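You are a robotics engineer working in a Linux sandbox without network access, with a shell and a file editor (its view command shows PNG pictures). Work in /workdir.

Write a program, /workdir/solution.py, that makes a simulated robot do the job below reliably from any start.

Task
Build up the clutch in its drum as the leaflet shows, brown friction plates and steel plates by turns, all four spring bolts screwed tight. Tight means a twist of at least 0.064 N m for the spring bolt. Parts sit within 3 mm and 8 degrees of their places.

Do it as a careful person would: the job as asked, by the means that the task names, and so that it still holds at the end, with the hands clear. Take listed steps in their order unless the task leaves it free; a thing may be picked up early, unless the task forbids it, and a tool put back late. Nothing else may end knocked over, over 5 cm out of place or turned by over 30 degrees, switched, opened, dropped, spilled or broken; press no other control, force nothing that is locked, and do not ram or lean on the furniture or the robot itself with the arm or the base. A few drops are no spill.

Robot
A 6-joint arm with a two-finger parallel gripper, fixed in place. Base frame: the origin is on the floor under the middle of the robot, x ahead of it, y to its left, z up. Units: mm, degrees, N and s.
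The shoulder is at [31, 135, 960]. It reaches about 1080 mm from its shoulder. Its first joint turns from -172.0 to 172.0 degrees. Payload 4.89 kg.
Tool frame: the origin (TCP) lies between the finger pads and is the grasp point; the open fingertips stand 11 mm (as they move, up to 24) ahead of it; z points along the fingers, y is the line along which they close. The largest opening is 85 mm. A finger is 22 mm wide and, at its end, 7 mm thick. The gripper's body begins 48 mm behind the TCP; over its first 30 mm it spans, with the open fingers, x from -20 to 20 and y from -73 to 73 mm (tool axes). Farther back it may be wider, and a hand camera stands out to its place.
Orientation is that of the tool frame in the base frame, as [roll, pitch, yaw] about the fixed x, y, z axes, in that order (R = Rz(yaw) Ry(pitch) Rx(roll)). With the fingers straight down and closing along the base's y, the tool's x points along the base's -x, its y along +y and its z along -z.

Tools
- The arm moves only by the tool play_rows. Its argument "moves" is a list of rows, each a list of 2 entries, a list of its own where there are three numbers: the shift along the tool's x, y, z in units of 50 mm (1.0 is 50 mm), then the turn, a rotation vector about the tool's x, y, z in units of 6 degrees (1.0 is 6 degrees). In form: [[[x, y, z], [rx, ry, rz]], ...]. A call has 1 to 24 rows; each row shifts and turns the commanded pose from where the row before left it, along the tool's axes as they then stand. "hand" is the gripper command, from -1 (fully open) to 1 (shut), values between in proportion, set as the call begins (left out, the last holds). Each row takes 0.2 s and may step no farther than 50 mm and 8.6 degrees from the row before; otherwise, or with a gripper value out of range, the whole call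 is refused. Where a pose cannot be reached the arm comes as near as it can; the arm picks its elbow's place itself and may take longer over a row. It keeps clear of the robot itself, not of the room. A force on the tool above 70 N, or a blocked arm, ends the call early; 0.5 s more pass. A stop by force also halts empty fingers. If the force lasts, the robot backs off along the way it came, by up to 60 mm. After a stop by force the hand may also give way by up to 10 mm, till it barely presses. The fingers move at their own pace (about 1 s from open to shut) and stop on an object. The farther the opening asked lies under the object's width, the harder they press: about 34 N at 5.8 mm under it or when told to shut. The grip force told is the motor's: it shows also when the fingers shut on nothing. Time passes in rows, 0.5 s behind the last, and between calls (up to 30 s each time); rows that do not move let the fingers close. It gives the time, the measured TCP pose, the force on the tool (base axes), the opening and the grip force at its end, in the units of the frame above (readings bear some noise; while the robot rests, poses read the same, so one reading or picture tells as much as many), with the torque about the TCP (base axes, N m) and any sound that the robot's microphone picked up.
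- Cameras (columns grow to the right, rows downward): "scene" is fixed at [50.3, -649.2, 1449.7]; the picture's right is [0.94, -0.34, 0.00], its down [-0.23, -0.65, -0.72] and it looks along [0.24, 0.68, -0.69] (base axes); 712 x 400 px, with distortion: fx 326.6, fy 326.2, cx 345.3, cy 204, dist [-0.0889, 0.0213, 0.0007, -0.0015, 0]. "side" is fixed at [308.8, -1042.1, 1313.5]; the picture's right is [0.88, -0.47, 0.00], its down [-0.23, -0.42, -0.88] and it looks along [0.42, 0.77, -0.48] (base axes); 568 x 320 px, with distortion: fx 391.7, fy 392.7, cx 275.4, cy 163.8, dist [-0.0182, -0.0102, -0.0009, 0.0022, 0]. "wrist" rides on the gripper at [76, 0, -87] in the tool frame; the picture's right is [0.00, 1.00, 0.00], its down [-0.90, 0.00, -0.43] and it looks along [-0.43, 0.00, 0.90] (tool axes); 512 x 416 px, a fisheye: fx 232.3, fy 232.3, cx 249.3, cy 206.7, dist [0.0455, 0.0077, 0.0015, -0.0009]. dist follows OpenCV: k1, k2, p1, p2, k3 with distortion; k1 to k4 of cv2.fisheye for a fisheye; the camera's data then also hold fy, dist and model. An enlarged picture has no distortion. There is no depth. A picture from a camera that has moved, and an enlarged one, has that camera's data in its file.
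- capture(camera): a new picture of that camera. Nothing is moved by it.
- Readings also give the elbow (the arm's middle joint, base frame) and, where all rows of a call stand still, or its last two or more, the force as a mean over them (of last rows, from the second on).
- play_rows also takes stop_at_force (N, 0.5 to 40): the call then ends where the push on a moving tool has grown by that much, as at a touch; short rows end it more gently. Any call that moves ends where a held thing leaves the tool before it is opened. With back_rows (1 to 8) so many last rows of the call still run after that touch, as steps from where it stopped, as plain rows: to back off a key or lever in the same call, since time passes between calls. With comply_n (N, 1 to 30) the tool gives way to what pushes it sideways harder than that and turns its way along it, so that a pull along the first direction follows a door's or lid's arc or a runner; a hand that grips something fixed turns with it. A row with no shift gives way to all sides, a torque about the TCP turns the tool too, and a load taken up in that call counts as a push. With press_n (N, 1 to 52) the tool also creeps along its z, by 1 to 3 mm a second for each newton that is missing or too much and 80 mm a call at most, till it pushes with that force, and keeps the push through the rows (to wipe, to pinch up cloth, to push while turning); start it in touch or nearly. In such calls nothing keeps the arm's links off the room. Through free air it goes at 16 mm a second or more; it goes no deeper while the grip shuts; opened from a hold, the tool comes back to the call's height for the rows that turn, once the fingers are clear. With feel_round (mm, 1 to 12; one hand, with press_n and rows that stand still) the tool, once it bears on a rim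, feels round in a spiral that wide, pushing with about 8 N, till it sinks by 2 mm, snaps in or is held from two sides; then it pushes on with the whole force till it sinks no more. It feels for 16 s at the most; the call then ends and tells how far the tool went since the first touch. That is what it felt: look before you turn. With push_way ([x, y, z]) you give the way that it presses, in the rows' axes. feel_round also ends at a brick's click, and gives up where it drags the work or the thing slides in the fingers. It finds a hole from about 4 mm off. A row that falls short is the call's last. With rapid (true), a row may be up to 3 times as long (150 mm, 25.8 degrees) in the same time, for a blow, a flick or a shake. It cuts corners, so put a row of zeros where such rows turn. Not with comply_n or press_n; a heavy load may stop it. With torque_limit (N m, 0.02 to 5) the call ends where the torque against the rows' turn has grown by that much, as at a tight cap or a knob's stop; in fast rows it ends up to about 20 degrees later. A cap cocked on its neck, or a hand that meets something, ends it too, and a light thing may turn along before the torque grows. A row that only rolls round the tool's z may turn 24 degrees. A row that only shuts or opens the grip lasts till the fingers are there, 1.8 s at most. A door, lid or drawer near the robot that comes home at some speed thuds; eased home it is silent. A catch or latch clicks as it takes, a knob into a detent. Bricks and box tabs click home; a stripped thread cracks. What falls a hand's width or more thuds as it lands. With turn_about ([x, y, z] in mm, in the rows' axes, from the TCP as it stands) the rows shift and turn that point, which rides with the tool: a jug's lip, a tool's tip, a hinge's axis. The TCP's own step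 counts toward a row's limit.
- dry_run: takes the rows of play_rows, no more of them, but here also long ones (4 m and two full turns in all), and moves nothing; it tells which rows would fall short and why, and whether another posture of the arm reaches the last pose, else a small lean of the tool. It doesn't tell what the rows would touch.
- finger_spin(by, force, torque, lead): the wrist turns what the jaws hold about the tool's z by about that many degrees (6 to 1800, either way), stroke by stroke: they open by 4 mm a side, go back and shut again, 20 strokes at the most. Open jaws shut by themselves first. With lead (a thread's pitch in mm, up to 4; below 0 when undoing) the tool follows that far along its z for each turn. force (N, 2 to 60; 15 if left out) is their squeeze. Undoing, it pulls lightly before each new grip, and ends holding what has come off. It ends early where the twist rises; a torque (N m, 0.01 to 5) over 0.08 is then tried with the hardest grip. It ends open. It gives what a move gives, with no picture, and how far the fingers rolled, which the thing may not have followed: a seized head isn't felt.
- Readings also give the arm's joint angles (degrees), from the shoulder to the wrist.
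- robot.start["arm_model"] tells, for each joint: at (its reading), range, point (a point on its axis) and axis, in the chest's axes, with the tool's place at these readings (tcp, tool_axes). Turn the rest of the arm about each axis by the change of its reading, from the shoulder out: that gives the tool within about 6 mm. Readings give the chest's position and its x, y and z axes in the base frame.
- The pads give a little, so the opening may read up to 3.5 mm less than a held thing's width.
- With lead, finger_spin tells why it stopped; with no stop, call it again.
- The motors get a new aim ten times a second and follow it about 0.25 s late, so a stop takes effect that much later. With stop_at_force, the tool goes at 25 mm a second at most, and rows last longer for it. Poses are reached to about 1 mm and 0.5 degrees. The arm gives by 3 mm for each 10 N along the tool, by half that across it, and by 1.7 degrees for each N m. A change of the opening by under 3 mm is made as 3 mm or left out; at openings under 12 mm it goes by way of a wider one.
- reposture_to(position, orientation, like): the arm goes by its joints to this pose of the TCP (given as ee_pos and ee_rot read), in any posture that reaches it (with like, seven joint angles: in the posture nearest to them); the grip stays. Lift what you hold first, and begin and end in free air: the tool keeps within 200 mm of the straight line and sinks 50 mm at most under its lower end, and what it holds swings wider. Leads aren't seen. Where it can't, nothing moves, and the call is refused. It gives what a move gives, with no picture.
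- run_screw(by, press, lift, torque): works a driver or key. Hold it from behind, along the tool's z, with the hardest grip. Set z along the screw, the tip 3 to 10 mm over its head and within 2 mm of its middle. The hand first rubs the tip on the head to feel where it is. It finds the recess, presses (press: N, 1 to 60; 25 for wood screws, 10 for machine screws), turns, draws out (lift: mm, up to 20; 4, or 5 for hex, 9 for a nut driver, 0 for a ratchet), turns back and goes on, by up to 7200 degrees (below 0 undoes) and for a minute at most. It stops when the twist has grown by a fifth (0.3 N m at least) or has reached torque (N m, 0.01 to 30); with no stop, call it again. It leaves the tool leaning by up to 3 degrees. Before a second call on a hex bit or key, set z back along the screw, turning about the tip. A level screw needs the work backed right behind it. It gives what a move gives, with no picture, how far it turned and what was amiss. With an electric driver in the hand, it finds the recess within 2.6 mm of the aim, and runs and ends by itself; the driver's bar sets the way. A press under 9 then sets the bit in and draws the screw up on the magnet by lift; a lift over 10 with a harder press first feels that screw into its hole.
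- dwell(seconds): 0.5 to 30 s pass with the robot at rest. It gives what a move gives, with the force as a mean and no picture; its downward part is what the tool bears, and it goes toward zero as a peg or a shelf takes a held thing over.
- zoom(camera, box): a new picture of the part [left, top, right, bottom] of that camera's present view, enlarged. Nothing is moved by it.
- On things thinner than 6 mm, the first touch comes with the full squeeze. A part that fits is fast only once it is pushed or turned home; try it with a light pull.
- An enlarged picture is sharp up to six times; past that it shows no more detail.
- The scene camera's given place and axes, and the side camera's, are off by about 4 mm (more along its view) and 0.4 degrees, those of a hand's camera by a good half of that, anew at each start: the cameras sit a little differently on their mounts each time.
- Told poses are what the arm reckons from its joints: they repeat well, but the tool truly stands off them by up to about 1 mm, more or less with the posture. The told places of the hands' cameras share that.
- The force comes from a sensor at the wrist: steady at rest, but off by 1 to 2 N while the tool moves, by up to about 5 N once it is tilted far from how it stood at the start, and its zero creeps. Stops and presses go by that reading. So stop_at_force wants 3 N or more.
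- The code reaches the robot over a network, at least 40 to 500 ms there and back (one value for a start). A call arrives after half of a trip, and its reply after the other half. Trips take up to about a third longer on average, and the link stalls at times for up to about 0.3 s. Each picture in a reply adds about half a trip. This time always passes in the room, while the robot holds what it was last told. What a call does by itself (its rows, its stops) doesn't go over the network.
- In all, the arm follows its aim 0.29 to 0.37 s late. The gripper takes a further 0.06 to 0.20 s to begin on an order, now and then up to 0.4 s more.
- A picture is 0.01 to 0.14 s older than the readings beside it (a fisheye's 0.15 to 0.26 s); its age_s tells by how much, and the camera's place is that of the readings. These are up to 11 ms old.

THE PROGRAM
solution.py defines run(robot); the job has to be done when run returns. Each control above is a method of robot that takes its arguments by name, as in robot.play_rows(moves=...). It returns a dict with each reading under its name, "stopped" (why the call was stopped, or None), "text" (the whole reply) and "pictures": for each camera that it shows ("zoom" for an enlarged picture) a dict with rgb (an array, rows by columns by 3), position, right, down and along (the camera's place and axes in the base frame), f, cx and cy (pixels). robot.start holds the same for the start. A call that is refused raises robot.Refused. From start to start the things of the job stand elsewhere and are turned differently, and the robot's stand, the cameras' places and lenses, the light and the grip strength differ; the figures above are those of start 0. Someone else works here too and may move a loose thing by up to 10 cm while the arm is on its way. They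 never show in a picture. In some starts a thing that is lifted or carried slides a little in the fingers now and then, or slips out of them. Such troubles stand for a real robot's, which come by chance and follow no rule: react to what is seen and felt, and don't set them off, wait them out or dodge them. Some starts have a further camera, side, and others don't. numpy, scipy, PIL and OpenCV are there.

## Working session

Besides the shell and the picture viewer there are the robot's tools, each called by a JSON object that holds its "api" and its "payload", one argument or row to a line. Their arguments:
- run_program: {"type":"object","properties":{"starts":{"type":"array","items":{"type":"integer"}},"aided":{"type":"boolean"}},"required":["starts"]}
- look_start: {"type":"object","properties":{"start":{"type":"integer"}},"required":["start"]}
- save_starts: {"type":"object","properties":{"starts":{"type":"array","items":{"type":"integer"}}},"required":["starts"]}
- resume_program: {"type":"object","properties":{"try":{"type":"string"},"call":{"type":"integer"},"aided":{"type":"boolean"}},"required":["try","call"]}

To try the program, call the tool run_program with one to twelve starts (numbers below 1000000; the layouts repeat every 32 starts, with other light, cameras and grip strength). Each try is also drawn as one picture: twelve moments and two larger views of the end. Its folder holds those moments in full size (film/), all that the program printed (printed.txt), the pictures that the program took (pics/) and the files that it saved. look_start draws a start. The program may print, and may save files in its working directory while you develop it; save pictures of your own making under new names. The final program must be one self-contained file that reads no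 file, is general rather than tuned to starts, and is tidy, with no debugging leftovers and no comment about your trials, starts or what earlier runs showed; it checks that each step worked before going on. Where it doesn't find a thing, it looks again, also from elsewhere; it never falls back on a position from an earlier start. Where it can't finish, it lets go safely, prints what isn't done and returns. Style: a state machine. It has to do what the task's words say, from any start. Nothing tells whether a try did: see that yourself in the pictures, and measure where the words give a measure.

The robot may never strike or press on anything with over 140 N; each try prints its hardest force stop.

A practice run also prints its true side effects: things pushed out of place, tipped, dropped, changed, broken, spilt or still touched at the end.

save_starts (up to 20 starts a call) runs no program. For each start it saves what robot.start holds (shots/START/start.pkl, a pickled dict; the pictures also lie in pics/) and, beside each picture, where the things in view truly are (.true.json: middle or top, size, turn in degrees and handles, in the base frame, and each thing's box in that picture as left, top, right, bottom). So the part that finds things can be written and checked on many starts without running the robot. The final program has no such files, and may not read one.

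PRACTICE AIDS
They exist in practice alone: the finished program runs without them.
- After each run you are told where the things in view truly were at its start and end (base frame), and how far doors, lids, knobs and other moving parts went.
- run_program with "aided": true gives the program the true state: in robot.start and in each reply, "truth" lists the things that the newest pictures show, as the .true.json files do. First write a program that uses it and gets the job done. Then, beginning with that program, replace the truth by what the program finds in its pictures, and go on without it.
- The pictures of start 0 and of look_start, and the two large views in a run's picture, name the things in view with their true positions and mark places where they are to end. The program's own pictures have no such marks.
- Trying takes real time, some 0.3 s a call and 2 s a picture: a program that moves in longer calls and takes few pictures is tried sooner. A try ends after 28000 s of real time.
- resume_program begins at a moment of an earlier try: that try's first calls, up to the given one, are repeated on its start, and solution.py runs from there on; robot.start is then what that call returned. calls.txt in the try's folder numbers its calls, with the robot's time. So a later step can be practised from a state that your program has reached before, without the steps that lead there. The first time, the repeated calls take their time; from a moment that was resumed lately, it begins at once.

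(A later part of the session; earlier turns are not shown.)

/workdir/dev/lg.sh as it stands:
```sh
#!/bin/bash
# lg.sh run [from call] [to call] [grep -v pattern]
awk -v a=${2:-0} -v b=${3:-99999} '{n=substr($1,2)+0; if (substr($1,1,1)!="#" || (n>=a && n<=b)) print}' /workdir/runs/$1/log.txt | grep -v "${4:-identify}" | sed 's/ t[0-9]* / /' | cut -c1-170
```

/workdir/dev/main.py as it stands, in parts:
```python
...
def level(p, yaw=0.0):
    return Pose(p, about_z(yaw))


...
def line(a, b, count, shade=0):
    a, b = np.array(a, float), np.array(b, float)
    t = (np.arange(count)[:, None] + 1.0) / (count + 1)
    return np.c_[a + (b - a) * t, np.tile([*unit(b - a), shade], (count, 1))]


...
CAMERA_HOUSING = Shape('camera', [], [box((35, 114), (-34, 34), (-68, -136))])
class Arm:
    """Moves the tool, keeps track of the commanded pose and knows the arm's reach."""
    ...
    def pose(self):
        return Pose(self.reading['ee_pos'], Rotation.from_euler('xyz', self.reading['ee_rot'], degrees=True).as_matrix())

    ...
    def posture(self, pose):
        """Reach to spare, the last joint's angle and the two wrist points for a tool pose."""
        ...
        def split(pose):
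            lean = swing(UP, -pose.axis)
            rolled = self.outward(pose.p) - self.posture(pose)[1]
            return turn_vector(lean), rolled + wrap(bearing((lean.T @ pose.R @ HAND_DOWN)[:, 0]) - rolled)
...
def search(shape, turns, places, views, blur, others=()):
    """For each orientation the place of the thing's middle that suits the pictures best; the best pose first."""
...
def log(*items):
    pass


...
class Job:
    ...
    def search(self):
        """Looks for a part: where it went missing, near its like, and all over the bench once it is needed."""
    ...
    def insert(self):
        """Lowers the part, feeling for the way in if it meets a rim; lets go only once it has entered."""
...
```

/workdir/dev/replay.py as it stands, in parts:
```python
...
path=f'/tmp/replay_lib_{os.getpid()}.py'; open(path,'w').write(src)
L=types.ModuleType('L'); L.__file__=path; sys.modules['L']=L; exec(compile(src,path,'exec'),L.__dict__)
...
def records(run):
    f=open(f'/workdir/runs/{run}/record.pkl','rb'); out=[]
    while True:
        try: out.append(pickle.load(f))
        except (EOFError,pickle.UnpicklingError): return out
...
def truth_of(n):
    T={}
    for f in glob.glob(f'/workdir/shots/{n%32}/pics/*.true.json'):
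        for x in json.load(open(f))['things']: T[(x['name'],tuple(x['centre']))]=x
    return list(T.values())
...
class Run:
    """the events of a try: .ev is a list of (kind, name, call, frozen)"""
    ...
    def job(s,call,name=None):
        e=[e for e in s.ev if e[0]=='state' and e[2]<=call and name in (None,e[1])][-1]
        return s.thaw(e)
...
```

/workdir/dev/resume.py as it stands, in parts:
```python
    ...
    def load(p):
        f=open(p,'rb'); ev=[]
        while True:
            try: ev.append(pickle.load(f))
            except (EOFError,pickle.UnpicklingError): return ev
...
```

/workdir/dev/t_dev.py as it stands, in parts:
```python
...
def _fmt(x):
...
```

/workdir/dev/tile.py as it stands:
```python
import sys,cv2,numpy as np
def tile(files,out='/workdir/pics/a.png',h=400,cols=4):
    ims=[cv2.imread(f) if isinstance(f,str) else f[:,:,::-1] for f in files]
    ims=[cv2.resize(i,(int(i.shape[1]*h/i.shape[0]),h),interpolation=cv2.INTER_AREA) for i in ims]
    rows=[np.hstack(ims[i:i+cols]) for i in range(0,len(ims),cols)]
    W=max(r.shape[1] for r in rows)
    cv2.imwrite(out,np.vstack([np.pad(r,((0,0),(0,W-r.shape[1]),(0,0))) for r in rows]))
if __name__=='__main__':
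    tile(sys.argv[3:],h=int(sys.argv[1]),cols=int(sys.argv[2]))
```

View /tmp/v1.png

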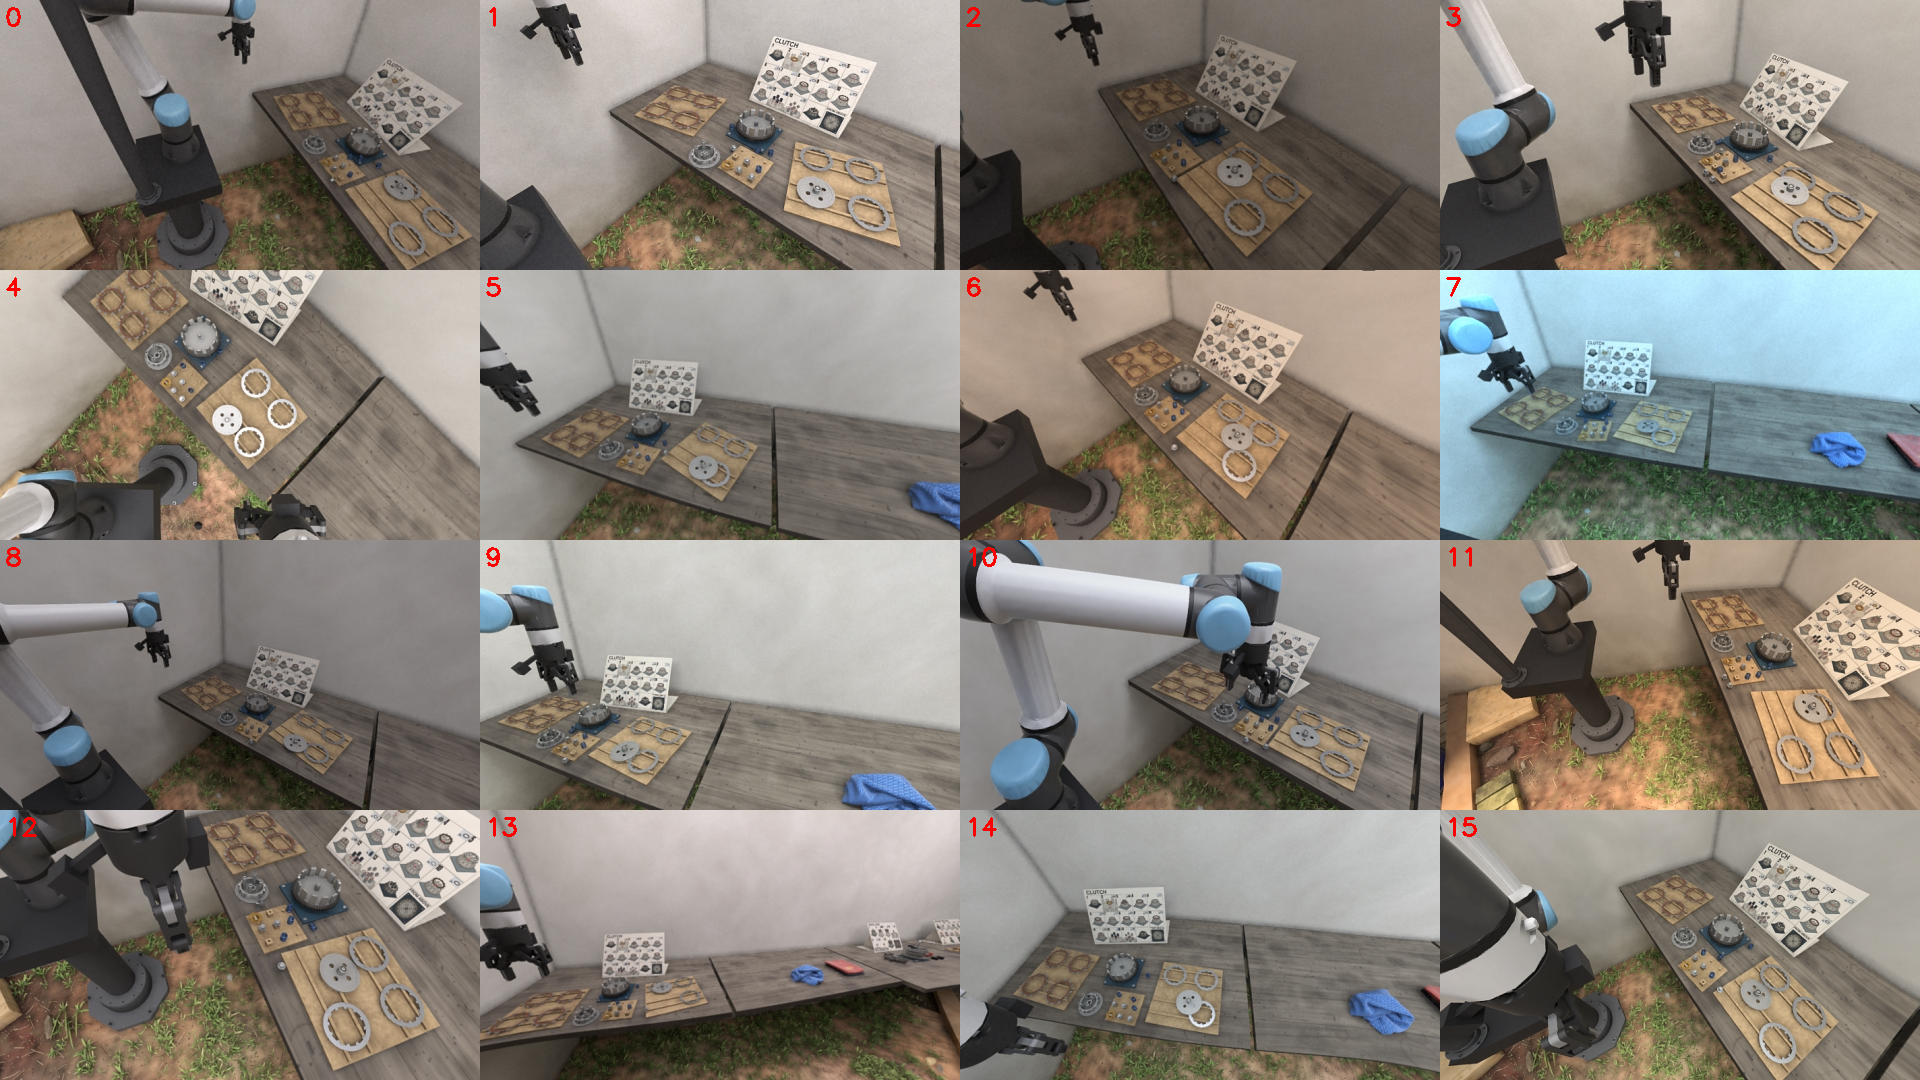

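```bash
cd /workdir; cat > /tmp/b2.py <<'E'
import sys; sys.path.insert(0,'/workdir/dev')
from replay import *
for n in range(16):
    T=truth_of(n)
    names={}
    for t in T: names.setdefault(t['name'],[]).append(t)
    if n==0: print(list(names))
    d=[t for t in T if 'drum' in t['name']][0]
    print(n,d['centre'],d.get('turn'),{k:d[k] for k in d if k not in('centre','name','box','size')} if n==0 else '',[(t['name'][:8],t['centre'],t.get('turn')) for t in T if 'leaf' in t['name'] or 'table' in t['name'] or 'bench' in t['name']])
E
python3 /tmp/b2.py; cat shots/3/pics/000_scene.json
```

```text
['bronze thrust washer', 'clutch hub', 'brown friction plate', 'steel plate', 'pressure plate', 'blue clutch spring', 'spring bolt']
{"position": [220.5, -649.1, 1289.8], "right": [0.8833, -0.4687, 0.0], "down": [-0.2497, -0.4706, -0.8463], "along": [0.3967, 0.7476, -0.5327], "f": 373.8, "cx": 345.3, "cy": 204.0, "fy": 373.4, "dist": [-0.0889, 0.0213, 0.0007, -0.0015, 0], "model": "radial", "age_s": 0.077}Traceback (most recent call last):
  File "/tmp/b2.py", line 8, in <module>
    d=[t for t in T if 'drum' in t['name']][0]
      ~~~~~~~~~~~~~~~~~~~~~~~~~~~~~~~~~~~~~^^^
IndexError: list index out of range
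```

```bash
cd /workdir; cat > /tmp/b2.py <<'E'
import glob,re,json,cv2,numpy as np
drums={}
for f in sorted(glob.glob('runs/0[2-4]*/log.txt')):
    n=int(re.search(r'start(\d+)',f).group(1))%32
    for l in open(f):
        m=re.search(r'touch \S+ <drum \[(\S+) (\S+) (\S+)\] y(\S+) ',l)
        if m: drums[n]=([float(x) for x in m.groups()],f)
ims=[]
for n in sorted(drums):
    (x,y,z,yaw),f=drums[n]; print(n,x,y,z,yaw)
    c=json.load(open(f'shots/{n}/pics/000_scene.json')); im=cv2.imread(f'shots/{n}/pics/000_scene.png')
    u,v=np.meshgrid(np.arange(800,-800,-4.0),np.arange(400,-400,-4.0))
    P=np.stack([x+v,y+u,np.full(u.shape,740.)],-1)-c['position']
    Q=P@np.array([c['right'],c['down'],c['along']]).T
    K=np.array([[c['f'],0,c['cx']],[0,c['fy'],c['cy']],[0,0,1]])
    p=cv2.projectPoints(Q.reshape(-1,3),np.zeros(3),np.zeros(3),K,np.array(c['dist'],float))[0].reshape(*u.shape,2).astype(np.float32)
    b=cv2.remap(im,p[...,0],p[...,1],cv2.INTER_LINEAR); b=np.clip(b*(130/np.median(b[b>0])),0,255).astype(np.uint8)
    for k in (600,500): cv2.line(b,(int((800-k)/4),0),(int((800-k)/4),200),(0,0,255),1)
    for k in (300,): cv2.line(b,(0,int((400-k)/4)),(400,int((400-k)/4)),(0,0,255),1)
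    cv2.putText(b,str(n),(350,25),0,0.8,(0,0,255),2); ims.append(b)
while len(ims)%4: ims.append(ims[0]*0)
cv2.imwrite('/tmp/v1.png',np.vstack([np.hstack(ims[i:i+4]) for i in range(0,len(ims),4)]))
E
python3 /tmp/b2.py
```

```text
0 818.7 -215.8 780.2 0.0
1 821.0 -214.7 780.2 0.0
2 819.0 -66.2 780.3 0.0
3 869.5 -66.3 780.0 -0.0
4 711.5 -378.5 780.4 -45.0
5 919.1 -164.1 780.1 0.0
6 770.2 -214.2 780.5 0.0
7 870.1 -66.7 780.1 0.0
8 871.4 -214.5 781.3 0.0
9 771.4 134.1 779.9 -0.0
10 919.2 -163.2 780.6 -0.0
11 920.2 -165.7 779.8 -0.0
12 818.9 -264.3 780.5 -0.0
13 918.6 -115.8 780.1 0.0
14 769.2 -265.4 780.5 0.0
15 820.8 -214.4 780.3 -0.0
```

View /tmp/v1.png

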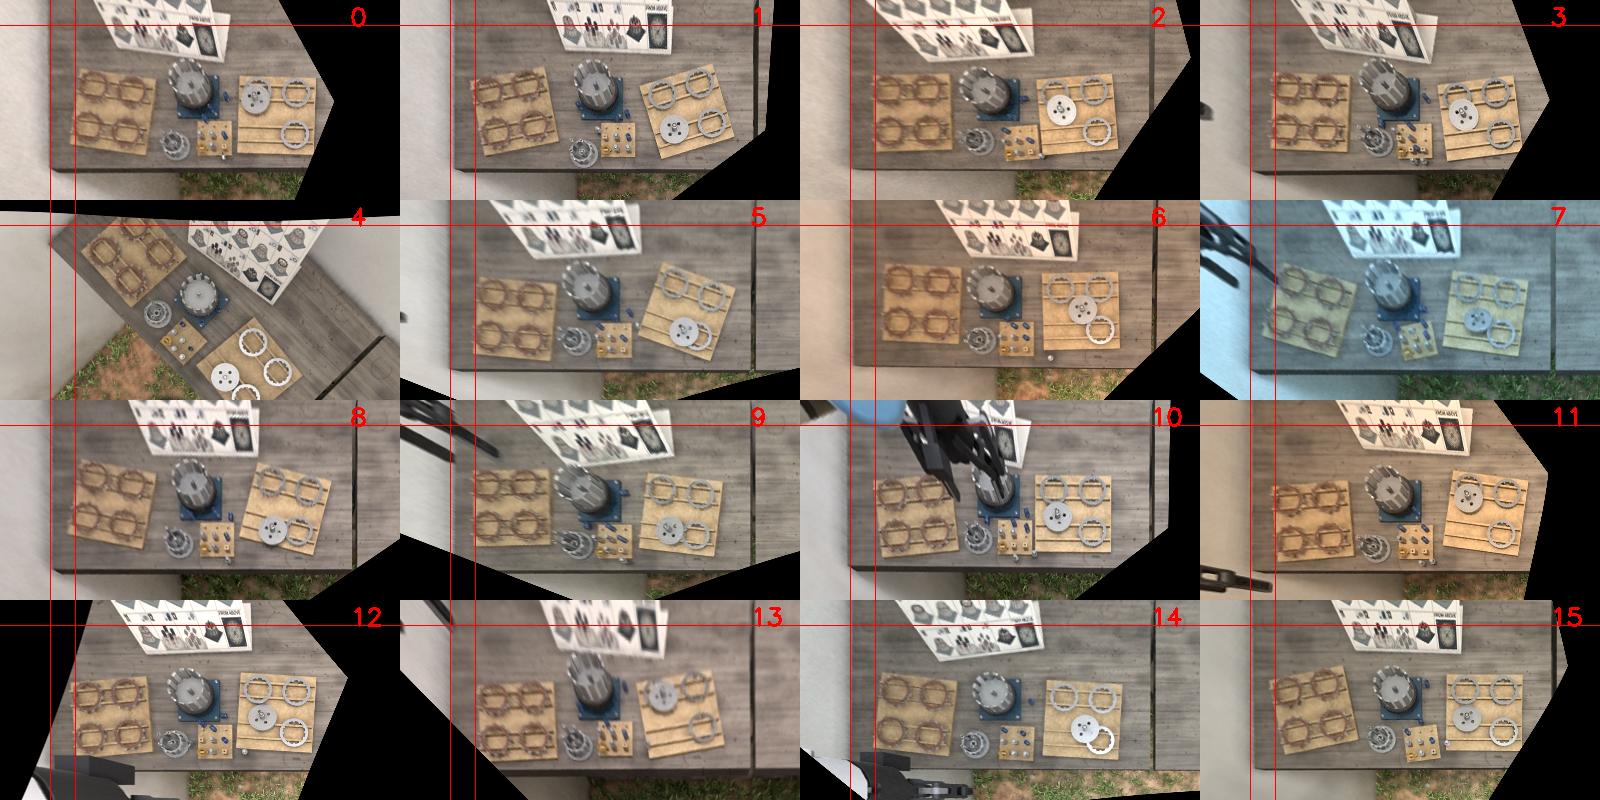

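```bash
cd /workdir; cat > /tmp/b3.py <<'E'
import sys; sys.path.insert(0,'/workdir/dev')
from replay import *
import re
from scipy.spatial.transform import Rotation
for run in sorted(glob.glob('runs/03[15]_*')+glob.glob('runs/043*')):
    run=run.split('/')[1]
    m=re.search(r'touch \S+ <drum \[(\S+) (\S+) (\S+)\] y(\S+) ',open(f'runs/{run}/log.txt').read())
    x,y,z,yaw=map(float,m.groups()); D=L.level((x,y,740),yaw).inv
    rec=records(run)
    arm=L.Arm(types.SimpleNamespace(start=rec[0]))
    best=[(-1e9,0)]*4
    for i,e in enumerate(rec[1:],1):
        r=e[2]
        if isinstance(r,str) or 'ee_pos' not in r: continue
        arm.reading=r; p=arm.pose
        w=D(np.array(arm.posture(p)[2])); c=D(p(L.CAMERA_HOUSING.corners)); el=D(np.array(r['elbow']))
        vals=(w[:,1].max(),c[:,1].max(),el[1],w[:,0].max())
        best=[max(b,(round(v),i)) for b,v in zip(best,vals)]
    print(run,best)
E
python3 /tmp/b3.py
```

```text
031_start224 [(440, 17), (461, 17), (252, 216), (30, 161)]
031_start225 [(452, 1), (487, 1), (262, 131), (41, 89)]
031_start226 [(440, 17), (472, 1), (169, 137), (64, 356)]
031_start227 [(442, 17), (524, 171), (173, 17), (33, 183)]
031_start228 [(399, 84), (459, 84), (34, 83), (59, 324)]
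031_start229 [(441, 17), (461, 17), (232, 17), (6, 47)]
031_start231 [(443, 157), (489, 157), (183, 158), (34, 213)]
031_start232 [(440, 212), (474, 213), (262, 212), (68, 159)]
031_start233 [(428, 17), (446, 218), (71, 217), (63, 318)]
031_start236 [(439, 17), (463, 17), (355, 1), (23, 279)]
031_start237 [(434, 17), (454, 17), (199, 17), (34, 293)]
031_start239 [(470, 1), (504, 1), (262, 81), (60, 327)]
035_start256 [(440, 17), (465, 1), (252, 162), (31, 80)]
035_start257 [(440, 17), (464, 130), (262, 130), (90, 180)]
035_start259 [(440, 17), (462, 1), (174, 223), (64, 358)]
035_start260 [(399, 160), (457, 160), (27, 163), (27, 98)]
035_start261 [(443, 17), (463, 17), (233, 17), (25, 290)]
035_start262 [(441, 17), (461, 17), (246, 17), (53, 85)]
035_start264 [(443, 17), (474, 215), (261, 214), (69, 121)]
035_start266 [(441, 392), (547, 325), (232, 17), (16, 360)]
035_start267 [(440, 17), (533, 135), (232, 17), (25, 344)]
035_start268 [(439, 17), (464, 17), (317, 1), (23, 261)]
035_start270 [(439, 17), (482, 235), (282, 17), (54, 2)]
035_start271 [(440, 17), (514, 94), (260, 101), (58, 387)]
043_start320 [(441, 17), (463, 17), (252, 17), (4, 2)]
043_start321 [(442, 236), (553, 176), (259, 236), (55, 78)]
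043_start323 [(442, 17), (481, 289), (173, 206), (87, 87)]
043_start325 [(441, 17), (549, 620), (232, 17), (30, 575)]
043_start328 [(462, 219), (554, 1019), (272, 219), (76, 54)]
043_start330 [(442, 17), (462, 17), (231, 17), (20, 742)]
043_start333 [(432, 17), (453, 17), (199, 17), (32, 397)]
043_start335 [(557, 647), (525, 72), (312, 643), (86, 113)]
```

```bash
cd /workdir; grep -h " drum " runs/03[15]*/log.txt runs/043*/log.txt | sed 's/P\[.*\]//' | awk '{print $1,$4,$5}' | tr '\n' ';'; echo; grep -n "DROP\|GiveUp\|STOPPED" runs/043_start325/log.txt | cut -c1-140; dev/lg.sh 043_start333 560 900 | tail -40
```

```text
#3 -12 0.81;#3 -12 0.82;#3 -12 0.80;#3 -12 0.80;#3 -12 0.87;#3 -12 0.71;#3 -12 0.79;#3 -12 0.83;#3 -12 0.61;#3 -12 0.83;#3 -12 0.71;#3 -12 0.79;#3 -12 0.86;#3 -12 0.81;#3 -12 0.81;#3 -12 0.81;#3 -12 0.77;#3 -12 0.86;#3 -12 0.84;#3 -12 0.77;#3 -12 0.78;#3 -12 0.82;#3 -12 0.88;#3 -12 0.77;#3 -12 0.86;#3 -12 0.78;#3 -12 0.70;#3 -12 0.81;#3 -12 0.77;#3 -12 0.76;#3 -12 0.78;#3 -12 0.84;
57:#49 t117 DROP washer 2.00
73:#87 t208 DROP washer 78.06
100:#140 t332 DROP hub 3.40
201:#335 t723 DROP pressure 20.30
220:#378 t813 DROP spring 16.69
271:#496 t1156 DROP spring 41.16
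317:#682 t1648 DROP bolt 47.66
452:#1032 t2880 STOPPED stopped in row 4: the force on the tool passed its limit at 80 N (the readings are from after the stop); the c
462:#1053 t2963 GiveUp: the bolt could not be fitted
#600 screwed [-0.4 -0.4 5.5] 2.36 0.77
#600 hub 90.16 0.92
#600 choose <bolt [816.5 -135.4 760.4] y5 t3.4> False 0.67
#605 locate <bolt [816.4 -135.1 760.6] y7 t2.6> [-0.0 0.3 0.2] 0.81
#605 grasp lean 0.00 entry 21.00 cost 0.00 
#610 down False -0.20 [0.4 -0.4 -0.2]
#611 gripped 12.00 33.70
#612 carry 0.02 [900.3 -134.2 826.3]
#614 held bolt [0.5 0.1 -0.0] [0.0 -0.0 -2.1] 0.61
#614 place [-0.2 -0.4 0.0] 0.70
#616 insert False 0.42 [-0.1 0.7 0.4] [-2.4 0.9 6.7]
#623 verify bolt [-0.2 -0.3 -0.0] 1.87 -1.64 0.78
#627 on head False [-0.1 -0.7 0.4]
#628 spin TWIST 100.00 [1.5 0.4 0.1]
#635 screwed [-0.2 -0.1 5.5] 2.49 0.63
#635 hub 90.09 0.63
#635 choose <bolt [753.5 -136.7 764.0] y31 t4.1> False 1.16
#640 locate <bolt [751.7 -136.6 764.7] y33 t2.3> [-1.8 0.0 0.8] 0.78
#640 grasp lean 0.00 entry 21.00 cost 0.00 
#645 down False -0.13 [0.2 0.0 -0.1]
#646 gripped 12.00 34.10
#647 carry 0.03 [937.1 -134.2 826.3]
#649 held bolt [0.2 0.2 0.2] [0.0 -0.0 -0.4] 0.61
#649 place [-0.2 -0.6 0.0] 0.71
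#651 insert False 0.00 [0.4 0.5 0.0] [-0.8 3.3 6.5]
#658 verify bolt [-0.2 -0.4 0.4] 2.31 -1.88 0.70
#662 on head False [-0.5 -0.1 0.0]
#663 spin TWIST 100.00 [1.5 0.8 -0.3]
#670 screwed [-0.3 -0.2 6.0] 2.15 0.77
#670 hub 90.09 0.00
#670 choose <bolt [714.1 -312.4 761.2] y22 t14.6> False 1.40
#675 locate <bolt [713.6 -312.2 761.4] y24 t23.5> [-0.5 0.2 0.2] 0.66
#675 grasp lean 17.56 entry 21.00 cost 1.20 
#679 down False -0.19 [-0.3 0.3 -0.1]
#680 gripped 12.30 33.70
#682 DROP bolt 40.11
#683 dropped the held thing left the tool P[922.9 -106.9 902.1][30.0 171.9 -1.5]
#700 on clutch <bolt [935.0 -97.7 818.6] y-98 t155.2> 0.61
#700 GiveUp: there is no room to grip the bolt
#702 cpu 489.58
```

```bash
cd /workdir; dev/lg.sh 043_start325 680 1060 | cut -c1-130 | head -150
```

```text
#680 gripped 12.10 40.80
#682 DROP bolt 47.66
#683 dropped the held thing left the tool P[923.8 -163.8 889.4][30.8 177.2 -0.0]
#696 on clutch <bolt [899.6 -145.9 818.7] y40 t152.2> 0.59
#712 choose <bolt [754.3 -230.0 765.0] y30 t2.7> False 0.35
#717 locate <bolt [754.2 -229.9 764.5] y30 t2.1> [-0.1 0.1 -0.5] 0.84
#717 grasp lean 0.00 entry 21.00 cost 0.00 
#721 down False -0.06 [0.3 -0.4 -0.1]
#722 gripped 12.10 40.60
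#723 carry 0.02 [937.7 -145.8 826.3]
#725 held bolt [-0.1 0.4 0.0] [-0.0 -0.0 1.2] 0.66
#725 place [-0.2 -0.1 0.0] 0.70
#727 insert True 0.21 [-0.0 -0.5 0.2] [0.5 1.6 0.8]
#734 verify bolt [-0.1 0.3 0.2] 2.10 1.13 0.76
#738 on head False [0.6 0.8 0.2]
#739 spin TWIST 100.00 [0.5 -0.5 0.3]
#746 screwed [-0.4 0.2 5.4] 2.08 0.73
#746 hub -0.20 0.90
#746 choose <bolt [709.3 -230.1 764.9] y31 t3.4> False 0.39
#751 locate <bolt [709.2 -229.9 764.4] y29 t1.7> [-0.1 0.2 -0.4] 0.81
#751 grasp lean 0.00 entry 21.00 cost 0.00 
#755 down False -0.04 [0.5 0.4 -0.0]
#756 gripped 12.10 40.90
#757 carry 0.01 [900.8 -145.6 826.3]
#759 held bolt [-0.4 0.4 -0.4] [-0.0 -0.0 1.9] 0.63
#759 place [-0.5 0.3 0.0] 0.68
#761 insert True 0.63 [0.3 -0.3 0.6] [0.8 0.1 1.1]
#768 verify bolt [-0.1 0.3 0.6] 3.03 -58.38 0.75
#772 on head False [-0.1 -0.4 -0.0]
#773 spin TWIST 100.00 [0.5 -0.3 -0.1]
#780 screwed [-0.3 0.1 5.8] 2.38 0.75
#780 hub -0.04 0.77
#780 choose <bolt [754.1 -185.0 764.3] y31 t2.5> False 1.21
#785 locate <bolt [754.1 -184.8 764.7] y31 t2.1> [-0.0 0.2 0.3] 0.78
#785 grasp lean 0.00 entry 21.00 cost 0.00 
#789 down False 0.05 [0.3 -0.2 0.0]
#790 gripped 12.10 40.60
#791 carry 0.01 [900.7 -182.5 826.3]
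#793 held bolt [-0.1 0.7 -0.1] [0.0 -0.0 -1.0] 0.80
#793 place [-0.4 0.4 0.0] 0.66
#795 insert True 0.47 [0.5 -0.6 0.5] [1.1 1.1 1.1]
#802 verify bolt [-0.4 -0.1 0.0] 2.08 0.11 0.80
#806 on head False [0.1 0.1 -0.3]
#807 spin TWIST 100.00 [0.8 -0.5 -0.5]
#814 screwed [-0.1 0.1 5.7] 3.18 0.68
#814 hub -0.04 0.00
#814 choose <bolt [836.8 -333.4 753.4] y30 t179.7> True 65.57
#819 locate <bolt [836.7 -333.5 752.4] y58 t179.3> [-0.1 -0.1 -1.0] 0.83
#819 grasp lean 42.00 entry 30 cost 50.16 
#823 down True 27.27 [5.8 17.8 19.9]
#824 choose <bolt [836.7 -333.5 752.4] y-28 t180.0> True 70.40
#829 locate <bolt [836.6 -333.6 752.0] y4 t178.8> [-0.1 -0.1 -0.4] 0.72
#829 grasp lean 42.00 entry 30 cost 50.16 
#833 down True 27.48 [5.8 17.7 20.2]
#834 choose <bolt [836.6 -333.6 752.0] y-30 t180.0> True 79.08
#839 locate <bolt [836.6 -333.5 752.5] y48 t179.2> [-0.0 0.1 0.5] 0.80
#839 grasp lean 42.00 entry 30 cost 50.16 
#843 down True 28.83 [5.7 18.4 21.4]
#844 choose <bolt [836.6 -333.5 752.5] y-30 t180.0> True 81.52
#849 locate <bolt [836.6 -333.6 751.8] y65 t179.2> [0.0 -0.0 -0.7] 0.82
#849 grasp lean 42.00 entry 30 cost 50.16 
#853 down True 27.96 [5.5 17.6 21.0]
#854 choose <bolt [836.6 -333.6 751.8] y-31 t180.0> True 90.86
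#859 locate <bolt [836.4 -333.6 752.5] y25 t178.9> [-0.2 -0.0 0.7] 0.70
#859 grasp lean 42.00 entry 30 cost 50.33 
#863 down True 26.57 [8.0 16.1 19.5]
#864 choose <bolt [836.4 -333.6 752.5] y-33 t180.0> True 93.01
#869 locate <bolt [836.6 -333.5 751.8] y45 t179.2> [0.1 0.1 -0.6] 0.85
#869 grasp lean 42.00 entry 30 cost 50.16 
#873 down True 25.34 [4.0 15.5 19.7]
#874 choose <bolt [836.6 -333.5 751.8] y-33 t180.0> True 100.67
#879 locate <bolt [836.5 -333.5 751.9] y136 t179.8> [-0.0 0.0 0.0] 0.88
#879 grasp lean 42.00 entry 30 cost 50.16 
#883 down True 25.90 [4.9 15.9 19.9]
#884 choose <bolt [836.5 -333.5 751.9] y-32 t180.0> True 105.50
#889 locate <bolt [836.6 -333.6 752.1] y7 t179.4> [0.0 -0.1 0.2] 0.84
#889 grasp lean 42.00 entry 30 cost 50.16 
#893 down True 26.87 [4.9 17.3 20.0]
#894 choose <bolt [836.6 -333.6 752.1] y-32 t180.0> True 108.75
#899 locate <bolt [836.7 -333.5 752.2] y49 t179.2> [0.2 0.1 0.1] 0.83
#899 grasp lean 42.00 entry 30 cost 50.16 
#903 down True 26.30 [5.0 17.0 19.4]
#904 choose <bolt [836.7 -333.5 752.2] y-33 t180.0> True 112.73
#909 locate <bolt [836.6 -333.5 752.1] y65 t179.4> [-0.2 -0.0 -0.0] 0.83
#909 grasp lean 42.00 entry 30 cost 50.16 
#913 down True 26.29 [5.4 16.6 19.7]
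#914 choose <bolt [836.6 -333.5 752.1] y-33 t180.0> True 118.95
#919 locate <bolt [836.7 -333.6 752.5] y63 t179.0> [0.1 -0.0 0.4] 0.85
#919 grasp lean 42.00 entry 30 cost 50.33 
#923 down True 26.54 [7.5 16.0 19.8]
#924 choose <bolt [836.7 -333.6 752.5] y-34 t180.0> True 122.12
#929 locate <bolt [836.6 -333.6 752.0] y-24 t179.5> [-0.1 -0.1 -0.6] 0.86
#929 grasp lean 42.00 entry 30 cost 50.16 
#933 down True 27.61 [6.0 17.8 20.2]
#934 choose <bolt [836.6 -333.6 752.0] y-30 t180.0> True 129.24
#939 locate <bolt [836.5 -333.5 751.9] y83 t179.6> [-0.0 0.1 -0.1] 0.84
#939 grasp lean 42.00 entry 30 cost 50.16 
#943 down True 27.79 [6.5 17.7 20.4]
#944 choose <bolt [836.5 -333.5 751.9] y-29 t180.0> True 135.24
#949 locate <bolt [836.6 -333.6 751.9] y24 t179.7> [0.0 -0.1 0.1] 0.85
#949 grasp lean 42.00 entry 30 cost 50.16 
#953 down True 32.70 [6.5 21.1 24.2]
#954 choose <bolt [836.6 -333.6 751.9] y-29 t180.0> True 139.50
#959 locate <bolt [836.5 -333.6 752.1] y32 t178.9> [-0.1 -0.0 0.1] 0.76
#959 grasp lean 42.00 entry 30 cost 50.16 
#963 down True 27.56 [5.6 18.0 20.1]
#964 choose <bolt [836.5 -333.6 752.1] y-30 t180.0> True 143.54
#969 locate <bolt [836.5 -333.6 752.8] y121 t179.3> [0.0 0.0 0.7] 0.82
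#969 grasp lean 42.00 entry 30 cost 50.16 
#973 down True 33.76 [7.0 22.0 24.6]
#974 choose <bolt [836.5 -333.6 752.8] y-29 t180.0> True 143.35
#979 locate <bolt [836.6 -333.5 752.8] y78 t179.2> [0.1 0.1 0.1] 0.81
#979 grasp lean 42.00 entry 30 cost 50.16 
#983 down True 26.80 [5.4 17.7 19.4]
#984 choose <bolt [836.6 -333.5 752.8] y-31 t180.0> True 150.54
#989 locate <bolt [836.6 -333.7 751.8] y-173 t179.9> [-0.0 -0.2 -1.1] 0.86
#989 grasp lean 42.00 entry 30 cost 50.16 
#993 down True 28.88 [5.2 18.9 21.3]
#994 choose <bolt [836.6 -333.7 751.8] y-30 t180.0> True 161.34
#999 locate <bolt [836.5 -333.6 752.4] y37 t179.0> [-0.1 0.1 0.7] 0.75
#999 grasp lean 42.00 entry 26 cost 52.16 
#1003 down True 31.54 [5.9 20.7 23.1]
#1004 choose <bolt [836.5 -333.6 752.4] y-31 t180.0> True 162.44
#1009 locate <bolt [836.8 -333.8 752.0] y1 t178.7> [0.3 -0.2 -0.4] 0.72
#1009 grasp lean 42.00 entry 30 cost 50.16 
#1013 down True 25.55 [4.8 16.0 19.3]
#1014 choose <bolt [836.8 -333.8 752.0] y-33 t180.0> True 169.21
#1019 locate <bolt [836.8 -333.6 752.1] y-24 t179.6> [0.0 0.2 0.1] 0.83
#1019 grasp lean 42.00 entry 30 cost 50.16 
#1023 down True 24.60 [4.7 15.1 18.9]
#1024 choose <bolt [836.8 -333.6 752.1] y-33 t180.0> True 173.57
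#1029 locate <bolt [836.8 -333.7 751.4] y-62 t179.5> [0.0 -0.1 -0.7] 0.84
#1029 grasp lean 48.00 entry 30 cost 52.70 
#1032 STOPPED stopped in row 4: the force on the tool passed its limit at 80 N (the readings are from after the stop); the c
#1032 down stopped in row 4: the force on the tool passed its limit at 80 N (the readings are from after the stop); the commanded 
#1033 choose <bolt [836.8 -333.7 751.4] y-34 t180.0> True 184.58
#1038 locate <bolt [836.5 -333.8 751.7] y-13 t179.1> [-0.3 -0.1 0.3] 0.80
#1038 grasp lean 42.00 entry 30 cost 50.33 
#1042 down True 28.06 [6.9 17.6 20.7]
#1043 choose <bolt [836.5 -333.8 751.7] y-36 t180.0> True 187.00
#1048 locate <bolt [836.7 -333.6 752.1] y35 t179.1> [0.1 0.1 0.4] 0.74
#1048 grasp lean 42.00 entry 30 cost 50.33 
#1052 down True 27.62 [6.7 17.1 20.7]
#1053 GiveUp: the bolt could not be fitted
#1055 cpu 868.17
```

```bash
cd /workdir; cat /tmp/v2.py; cat /tmp/t2.py; cat dev/t_drop.py dev/t_d1.py dev/t_quick.py; cat dev/resume.py
```

```text
import sys,re; sys.path.insert(0,'/workdir/dev')
from replay import *
def best_view(R,p,after,r=70,size=330):
    out=[]
    for n in range(after,len(R.rec)):
        if R.rec[n][0]=='zoom' and not isinstance(R.rec[n][2],str):
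            v=R.view(n,60,p); p=np.array(p,float)
            if v.eye.inv(p)[2]>20 and v.shows(p+L.arc(r*0.6,0,8)[:,:3]).all(): out.append((v.grain(p),n,v))
        if len(out)>=4: break
    out.sort(key=lambda t:t[0])
    return [crop(v,[],p,r,size) for _,_,v in out[:1]] or [np.zeros((size,size,3),np.uint8)]
def last_drop(run): return int(re.findall(r'#(\d+) t\d+ DROP',open(f'/workdir/runs/{run}/log.txt').read())[-1])
if __name__=='__main__':
    ims=[]
    for s,p,r in ((320,(720,-219,748),50),(321,(656,-90,775),80),(323,(788,-225,751),80),(325,(920,-165,825),75),(328,(860,-215,819),75),(333,(920,-115,825),75)):
        run=f'043_start{s}'; R=Run(run); ims+=best_view(R,p,last_drop(run)+2,r)
    cv2.imwrite('/tmp/v1.png',np.vstack([np.hstack(ims[:3]),np.hstack(ims[3:6])])[...,::-1])
import sys,time; sys.path.insert(0,'/workdir/dev')
from replay import *
L._LOG['f']=sys.stdout
for run,call in (('038_start288',999),('038_start289',999),('038_start291',101),('038_start298',999),('038_start301',999),('038_start294',57)):
    R=Run(run)
    e=[e for e in R.ev if e[0]=='state' and e[2]<=call and e[1]=='choose'][-1]
    job=R.thaw(e); job.tries=0
    w=[t for t in job.bench.loose if t.shape is L.WASHER]
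    t=time.time(); L.log(run,e[2],w,job.bench.drum)
    try:
        job.choose(); g=job.grip; L.log('  ',g.width,g.flush,L.between(-(job.part.pose@g.tool).axis,L.UP),time.time()-t)
    except L.GiveUp as x: print(x)

_carry = Job.carry
def _dropping(self):
    arm, k = self.arm, len(self.bench.fitted)
    done = self.__dict__.setdefault('drops', {})
    if done.get(k, 0) >= DROPS.get(k, 0): return _carry(self)
    done[k] = done.get(k, 0) + 1; self.tries = 0
    rng = np.random.default_rng(int(abs(arm.pose.p).sum() * 1000))
    _, seat = plan_release(arm, Surroundings(arm, self.bench, self.bench.drum.middle), self.grip, self.in_hand, self.seats())
    if not seat: return _carry(self)
    highest = max(thing.heights.max() for thing in self.clutch)
    over = Pose(at_height(seat.p, highest + 16), seat.R) @ self.in_hand.inv
    back = unit((arm.pose.p - over.p) * [1, 1, 0])
    d = rng.uniform(0, 90)
    if not self.travel(over.shifted(back * (d + 25))): return self.dropped
    log('DROP', self.part.shape, d)
    arm.move(over.shifted(back * max(0, d - 25)), step=15, hand=float(np.clip(1 - 2 * (self.grip.release + 4 * (not self.grip.inside)) / 85, -1, 1)))
    arm.reading = {**arm.reading, 'stopped': 'the held thing left the tool'}
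    return self.dropped
Job.carry = _dropping
_choose2 = Job.choose
def _until2(self):
    return None if len(self.bench.fitted) > max(DROPS) else _choose2(self)
Job.choose = _until2
DROPS = {0: 2, 1: 1, 9: 1, 10: 1, 13: 1, 14: 1, 17: 1}

SCREWED_DOWN = 9
_ga = Recorder.__getattr__
def _short(s, name):
    call = _ga(s, name)
    if name != 'finger_spin': return call
    def spin(**kw):
        r = dict(call(**{**kw, 'by': 100})); r['stopped'] = 'the twist at the wrist rose to the torque asked for'; return r
    return spin
Recorder.__getattr__ = _short
"""resume.py run:call[:state] ...: writes dev/t_res.py, which restores the job at the last state begun by that call"""
import sys,pickle,base64
out=[]
for arg in sys.argv[1:]:
    run,call,*name=arg.split(':')
    def load(p):
        f=open(p,'rb'); ev=[]
        while True:
            try: ev.append(pickle.load(f))
            except (EOFError,pickle.UnpicklingError): return ev
    e=[e for e in load(f'/workdir/runs/{run}/events.pkl') if e[0]=='state' and e[2]<=int(call) and (not name or e[1]==name[0])][-1]
    rec=load(f'/workdir/runs/{run}/record.pkl'); r=[x[2] for x in rec[1:e[2]+1] if isinstance(x[2],dict) and 'time_s' in x[2]][-1]
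    out.append((r['time_s'],e[1],base64.b64encode(e[3])))
    print(run,'state',e[1],'call',e[2],'time',r['time_s'])
open('/workdir/dev/t_res.py','w').write(f'\n_RESUME = {out!r}\n')
```

```bash
cd /workdir; cat > /tmp/b1.py <<'E'
import sys; sys.path.insert(0,'/workdir/dev')
from replay import *
R=Run('043_start325')
for i in (821,822,823,824,831,832,833,952,953,1031,1032):
    n,k,r=R.rec[i]
    if "ee_pos" in r: print(i,n,len(k.get('moves',[])),r['ee_pos'],r['ee_rot'],r['ft_force'],r['ft_torque'],r['elbow'],(r['stopped'] or '')[:60])
print(R.rec[823][2]['text'][-500:])
print(R.rec[1032][2]['text'][-700:])
j=R.job(820,'grasp')
for t in j.bench.fixed+j.bench.loose: print(L._fmt(t))
g=j.part.pose@j.grip.tool
print(L._fmt(g), g.R.round(2), j.arm.posture(g))
print(g(L.CAMERA_HOUSING.corners).round())
E
python3 /tmp/b1.py; ls runs/043_start325/film
```

```text
821 play_rows 7 [858.4, -276.7, 821.3] [-179.8, -41.0, -110.2] [0.7, -0.1, 3.1] [0.12, -0.03, -0.07] [428.0, -107.9, 1142.9] 
822 play_rows 4 [849.1, -298.4, 791.9] [179.8, -42.3, -109.8] [-0.1, 0.5, -1.0] [-0.22, 0.07, 0.01] [430.2, -117.9, 1131.9] 
823 play_rows 6 [847.4, -302.4, 786.9] [179.7, -42.2, -109.8] [0.8, 1.9, 0.1] [-0.23, 0.14, 0.01] [431.1, -121.1, 1130.1] stopped in row 4: the force on the tool changed by as much a
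824 play_rows 2 [857.3, -278.7, 819.0] [179.9, -41.8, -110.1] [-4.4, -5.7, 0.8] [0.15, -0.21, 0.18] [428.9, -109.1, 1140.9] 
831 play_rows 6 [856.0, -276.0, 821.2] [-179.7, -41.3, -108.6] [1.3, -0.6, 4.1] [0.24, -0.06, -0.14] [425.0, -106.9, 1149.9] 
832 play_rows 4 [848.3, -297.7, 792.2] [179.8, -42.3, -107.6] [-0.2, 0.0, 0.7] [0.0, 0.0, 0.0] [428.0, -117.1, 1138.0] 
833 play_rows 7 [846.9, -302.4, 786.8] [179.7, -42.3, -107.5] [0.4, 0.7, 0.0] [-0.19, 0.06, -0.02] [427.9, -119.9, 1136.1] stopped in row 4: the force on the tool changed by as much a
952 play_rows 4 [848.8, -297.9, 792.6] [179.8, -42.7, -109.7] [-0.7, 0.6, -1.5] [-0.26, 0.01, 0.12] [429.9, -117.9, 1132.0] 
953 play_rows 7 [847.9, -299.1, 790.7] [179.8, -42.3, -109.7] [0.3, 1.6, -3.4] [-0.45, 0.16, 0.04] [430.1, -119.2, 1132.9] stopped in row 3: the force on the tool changed by as much a
1031 play_rows 7 [866.2, -274.7, 826.6] [-179.1, -43.9, -114.0] [-4.8, 1.0, 20.5] [1.72, -0.74, 0.51] [439.1, -105.9, 1120.0] 
1032 play_rows 4 [866.5, -280.5, 820.2] [-179.0, -40.3, -113.6] [0.8, 0.6, -3.5] [-0.41, 0.22, 0.0] [433.9, -112.1, 1128.1] stopped in row 4: the force on the tool passed its limit at 
]
ft_force: [0.8, 1.9, 0.1]
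ft_torque: [-0.23, 0.14, 0.01]
opening: 30.1
grasp_force: 0.1
joint angles: [-19.0, 66.5, 0.0, 47.9, 113.2, 132.2, -88.6]
elbow: [431.1, -121.1, 1130.1]
joints allow a turn about the tool's z of: [260.0, -80.0]
chest position: [-0.2, 0.2, 960.0]
chest axes: [[1.0, -0.0001, 0.0001], [0.0001, 1.0, 0.0], [-0.0001, 0.0, 1.0]]
stopped in row 4: the force on the tool changed by as much as was asked; the commanded pose now lies on the row's line, as far along as the tool got
time_s: 2879.7
ee_pos: [866.5, -280.5, 820.2]
ee_rot: [-179.0, -40.3, -113.6]
ft_force: [0.8, 0.6, -3.5]
mean force: [7.92, 27.34, 65.54]
ft_torque: [-0.41, 0.22, 0.0]
opening: 30.1
grasp_force: 0.0
joint angles: [-17.7, 66.8, 0.0, 40.4, 103.6, 130.2, -83.1]
elbow: [433.9, -112.1, 1128.1]
joints allow a turn about the tool's z of: [250.0, -90.0]
chest position: [0.6, -0.2, 959.9]
chest axes: [[1.0, -0.0004, -0.0005], [0.0004, 1.0, 0.0], [0.0005, 0.0, 1.0]]
stops so far: 1, the hardest at 80 N
stopped in row 4: the force on the tool passed its limit at 80 N (the readings are from after the stop); the commanded pose is now the measured one
<drum [919.1 -164.1 780.1] y0 t0.0>
<base [919.1 -164.1 743.5] y0 t0.0>
<rack [865.7 -510.7 750.2] y161 t0.2>
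<rack [835.9 158.4 749.9] y175 t0.1>
<kit [754.3 -229.9 753.8] y0 t0.3>
<bolt [836.7 -333.5 752.4] y-28 t180.0>
P[841.6 -320.2 767.0][81.6 -116.8 31.3] [[-0.26 -0.94 -0.23]
 [-0.7   0.34 -0.63]
 [ 0.67 -0.   -0.74]] (np.float64(73.36575739955879), -90.37164318554954, (array([ 897.28363513, -168.09443709,  946.85245882]), array([ 803.53245608, -133.25695388,  946.41836942]), array([ 756.88294841, -258.79548148,  946.41836942])))
[[ 880. -314.  841.]
 [ 896. -271.  891.]
 [ 816. -290.  841.]
 [ 832. -247.  891.]
 [ 860. -369.  894.]
 [ 876. -326.  944.]
 [ 796. -345.  894.]
 [ 812. -303.  944.]]
00_0s.png
01_64s.png
02_120s.png
03_280s.png
04_437s.png
05_671s.png
06_926s.png
07_1153s.png
08_1425s.png
09_1957s.png
10_2428s.png
11_2966s.png
```

```bash
cd /workdir; cat > /tmp/b4.py <<'E'
import sys; sys.path.insert(0,'/workdir/dev')
from replay import *
from scipy.spatial.transform import Rotation
ims=[]
for n in (3,12,1,10,0,9):
    s=pickle.load(open(f'shots/{n}/start.pkl','rb'))
    arm=L.Arm(types.SimpleNamespace(start=s)); P=arm.pose
    c=json.load(open(f'shots/{n}/pics/000_scene.json')); im=cv2.imread(f'shots/{n}/pics/000_scene.png')
    K=np.array([[c['f'],0,c['cx']],[0,c['fy'],c['cy']],[0,0,1]])
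    def px(X):
        Q=(P(X)-c['position'])@np.array([c['right'],c['down'],c['along']]).T
        return cv2.projectPoints(Q.reshape(-1,3),np.zeros(3),np.zeros(3),K,np.array(c['dist'],float))[0].reshape(-1,2)
    m=px(np.array([[0,0,-90.]]))[0]; d=np.linalg.norm(P([0,0,-90])-c['position']); sc=600/(330/d*c['f'])
    M=np.array([[sc,0,300-m[0]*sc],[0,sc,300-m[1]*sc]])
    b=cv2.warpAffine(im,M,(600,600),flags=cv2.INTER_CUBIC); b=(255*(b/255.)**0.5).astype(np.uint8)
    for z in (-60,-80,-100,-120,-140,-160,-180):
        for r,col in ((38,(0,255,0)),(48,(0,0,255))):
            a=np.radians(np.arange(0,361,10)); X=np.c_[r*np.cos(a),r*np.sin(a),np.full(len(a),z)]
            q=px(X)@M[:,:2].T+M[:,2]
            for i in (q[:,0].argmin(),q[:,0].argmax()): cv2.circle(b,tuple(q[i].astype(int)),2,col,-1)
    ims.append(b)
cv2.imwrite('/tmp/v1.png',np.vstack([np.hstack(ims[:3]),np.hstack(ims[3:])]))
E
python3 /tmp/b4.py; grep -n "DRUM_TOP =\|DRUM_TOP,\|DRUM_FLOOR" src/b_shapes.py | head -5
```

```text
158:DRUM_FLOOR, DRUM_TOP, SHAFT_TOP = 40.0, 73.1, 62.0
168:    neck, foot = (quad(57.25, 8.56, 63.45, 10.3, z) for z in (DRUM_TOP - 3, DRUM_FLOOR))
172:    shaft = [square(3.6, SHAFT_TOP), square(6, SHAFT_TOP - 3.6), square(6, DRUM_FLOOR)]
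174:    lumps = copies(12, [top, neck, foot], 15) + [np.vstack(shaft), cylinder(63.5, 32, DRUM_FLOOR, sides=36)]
```

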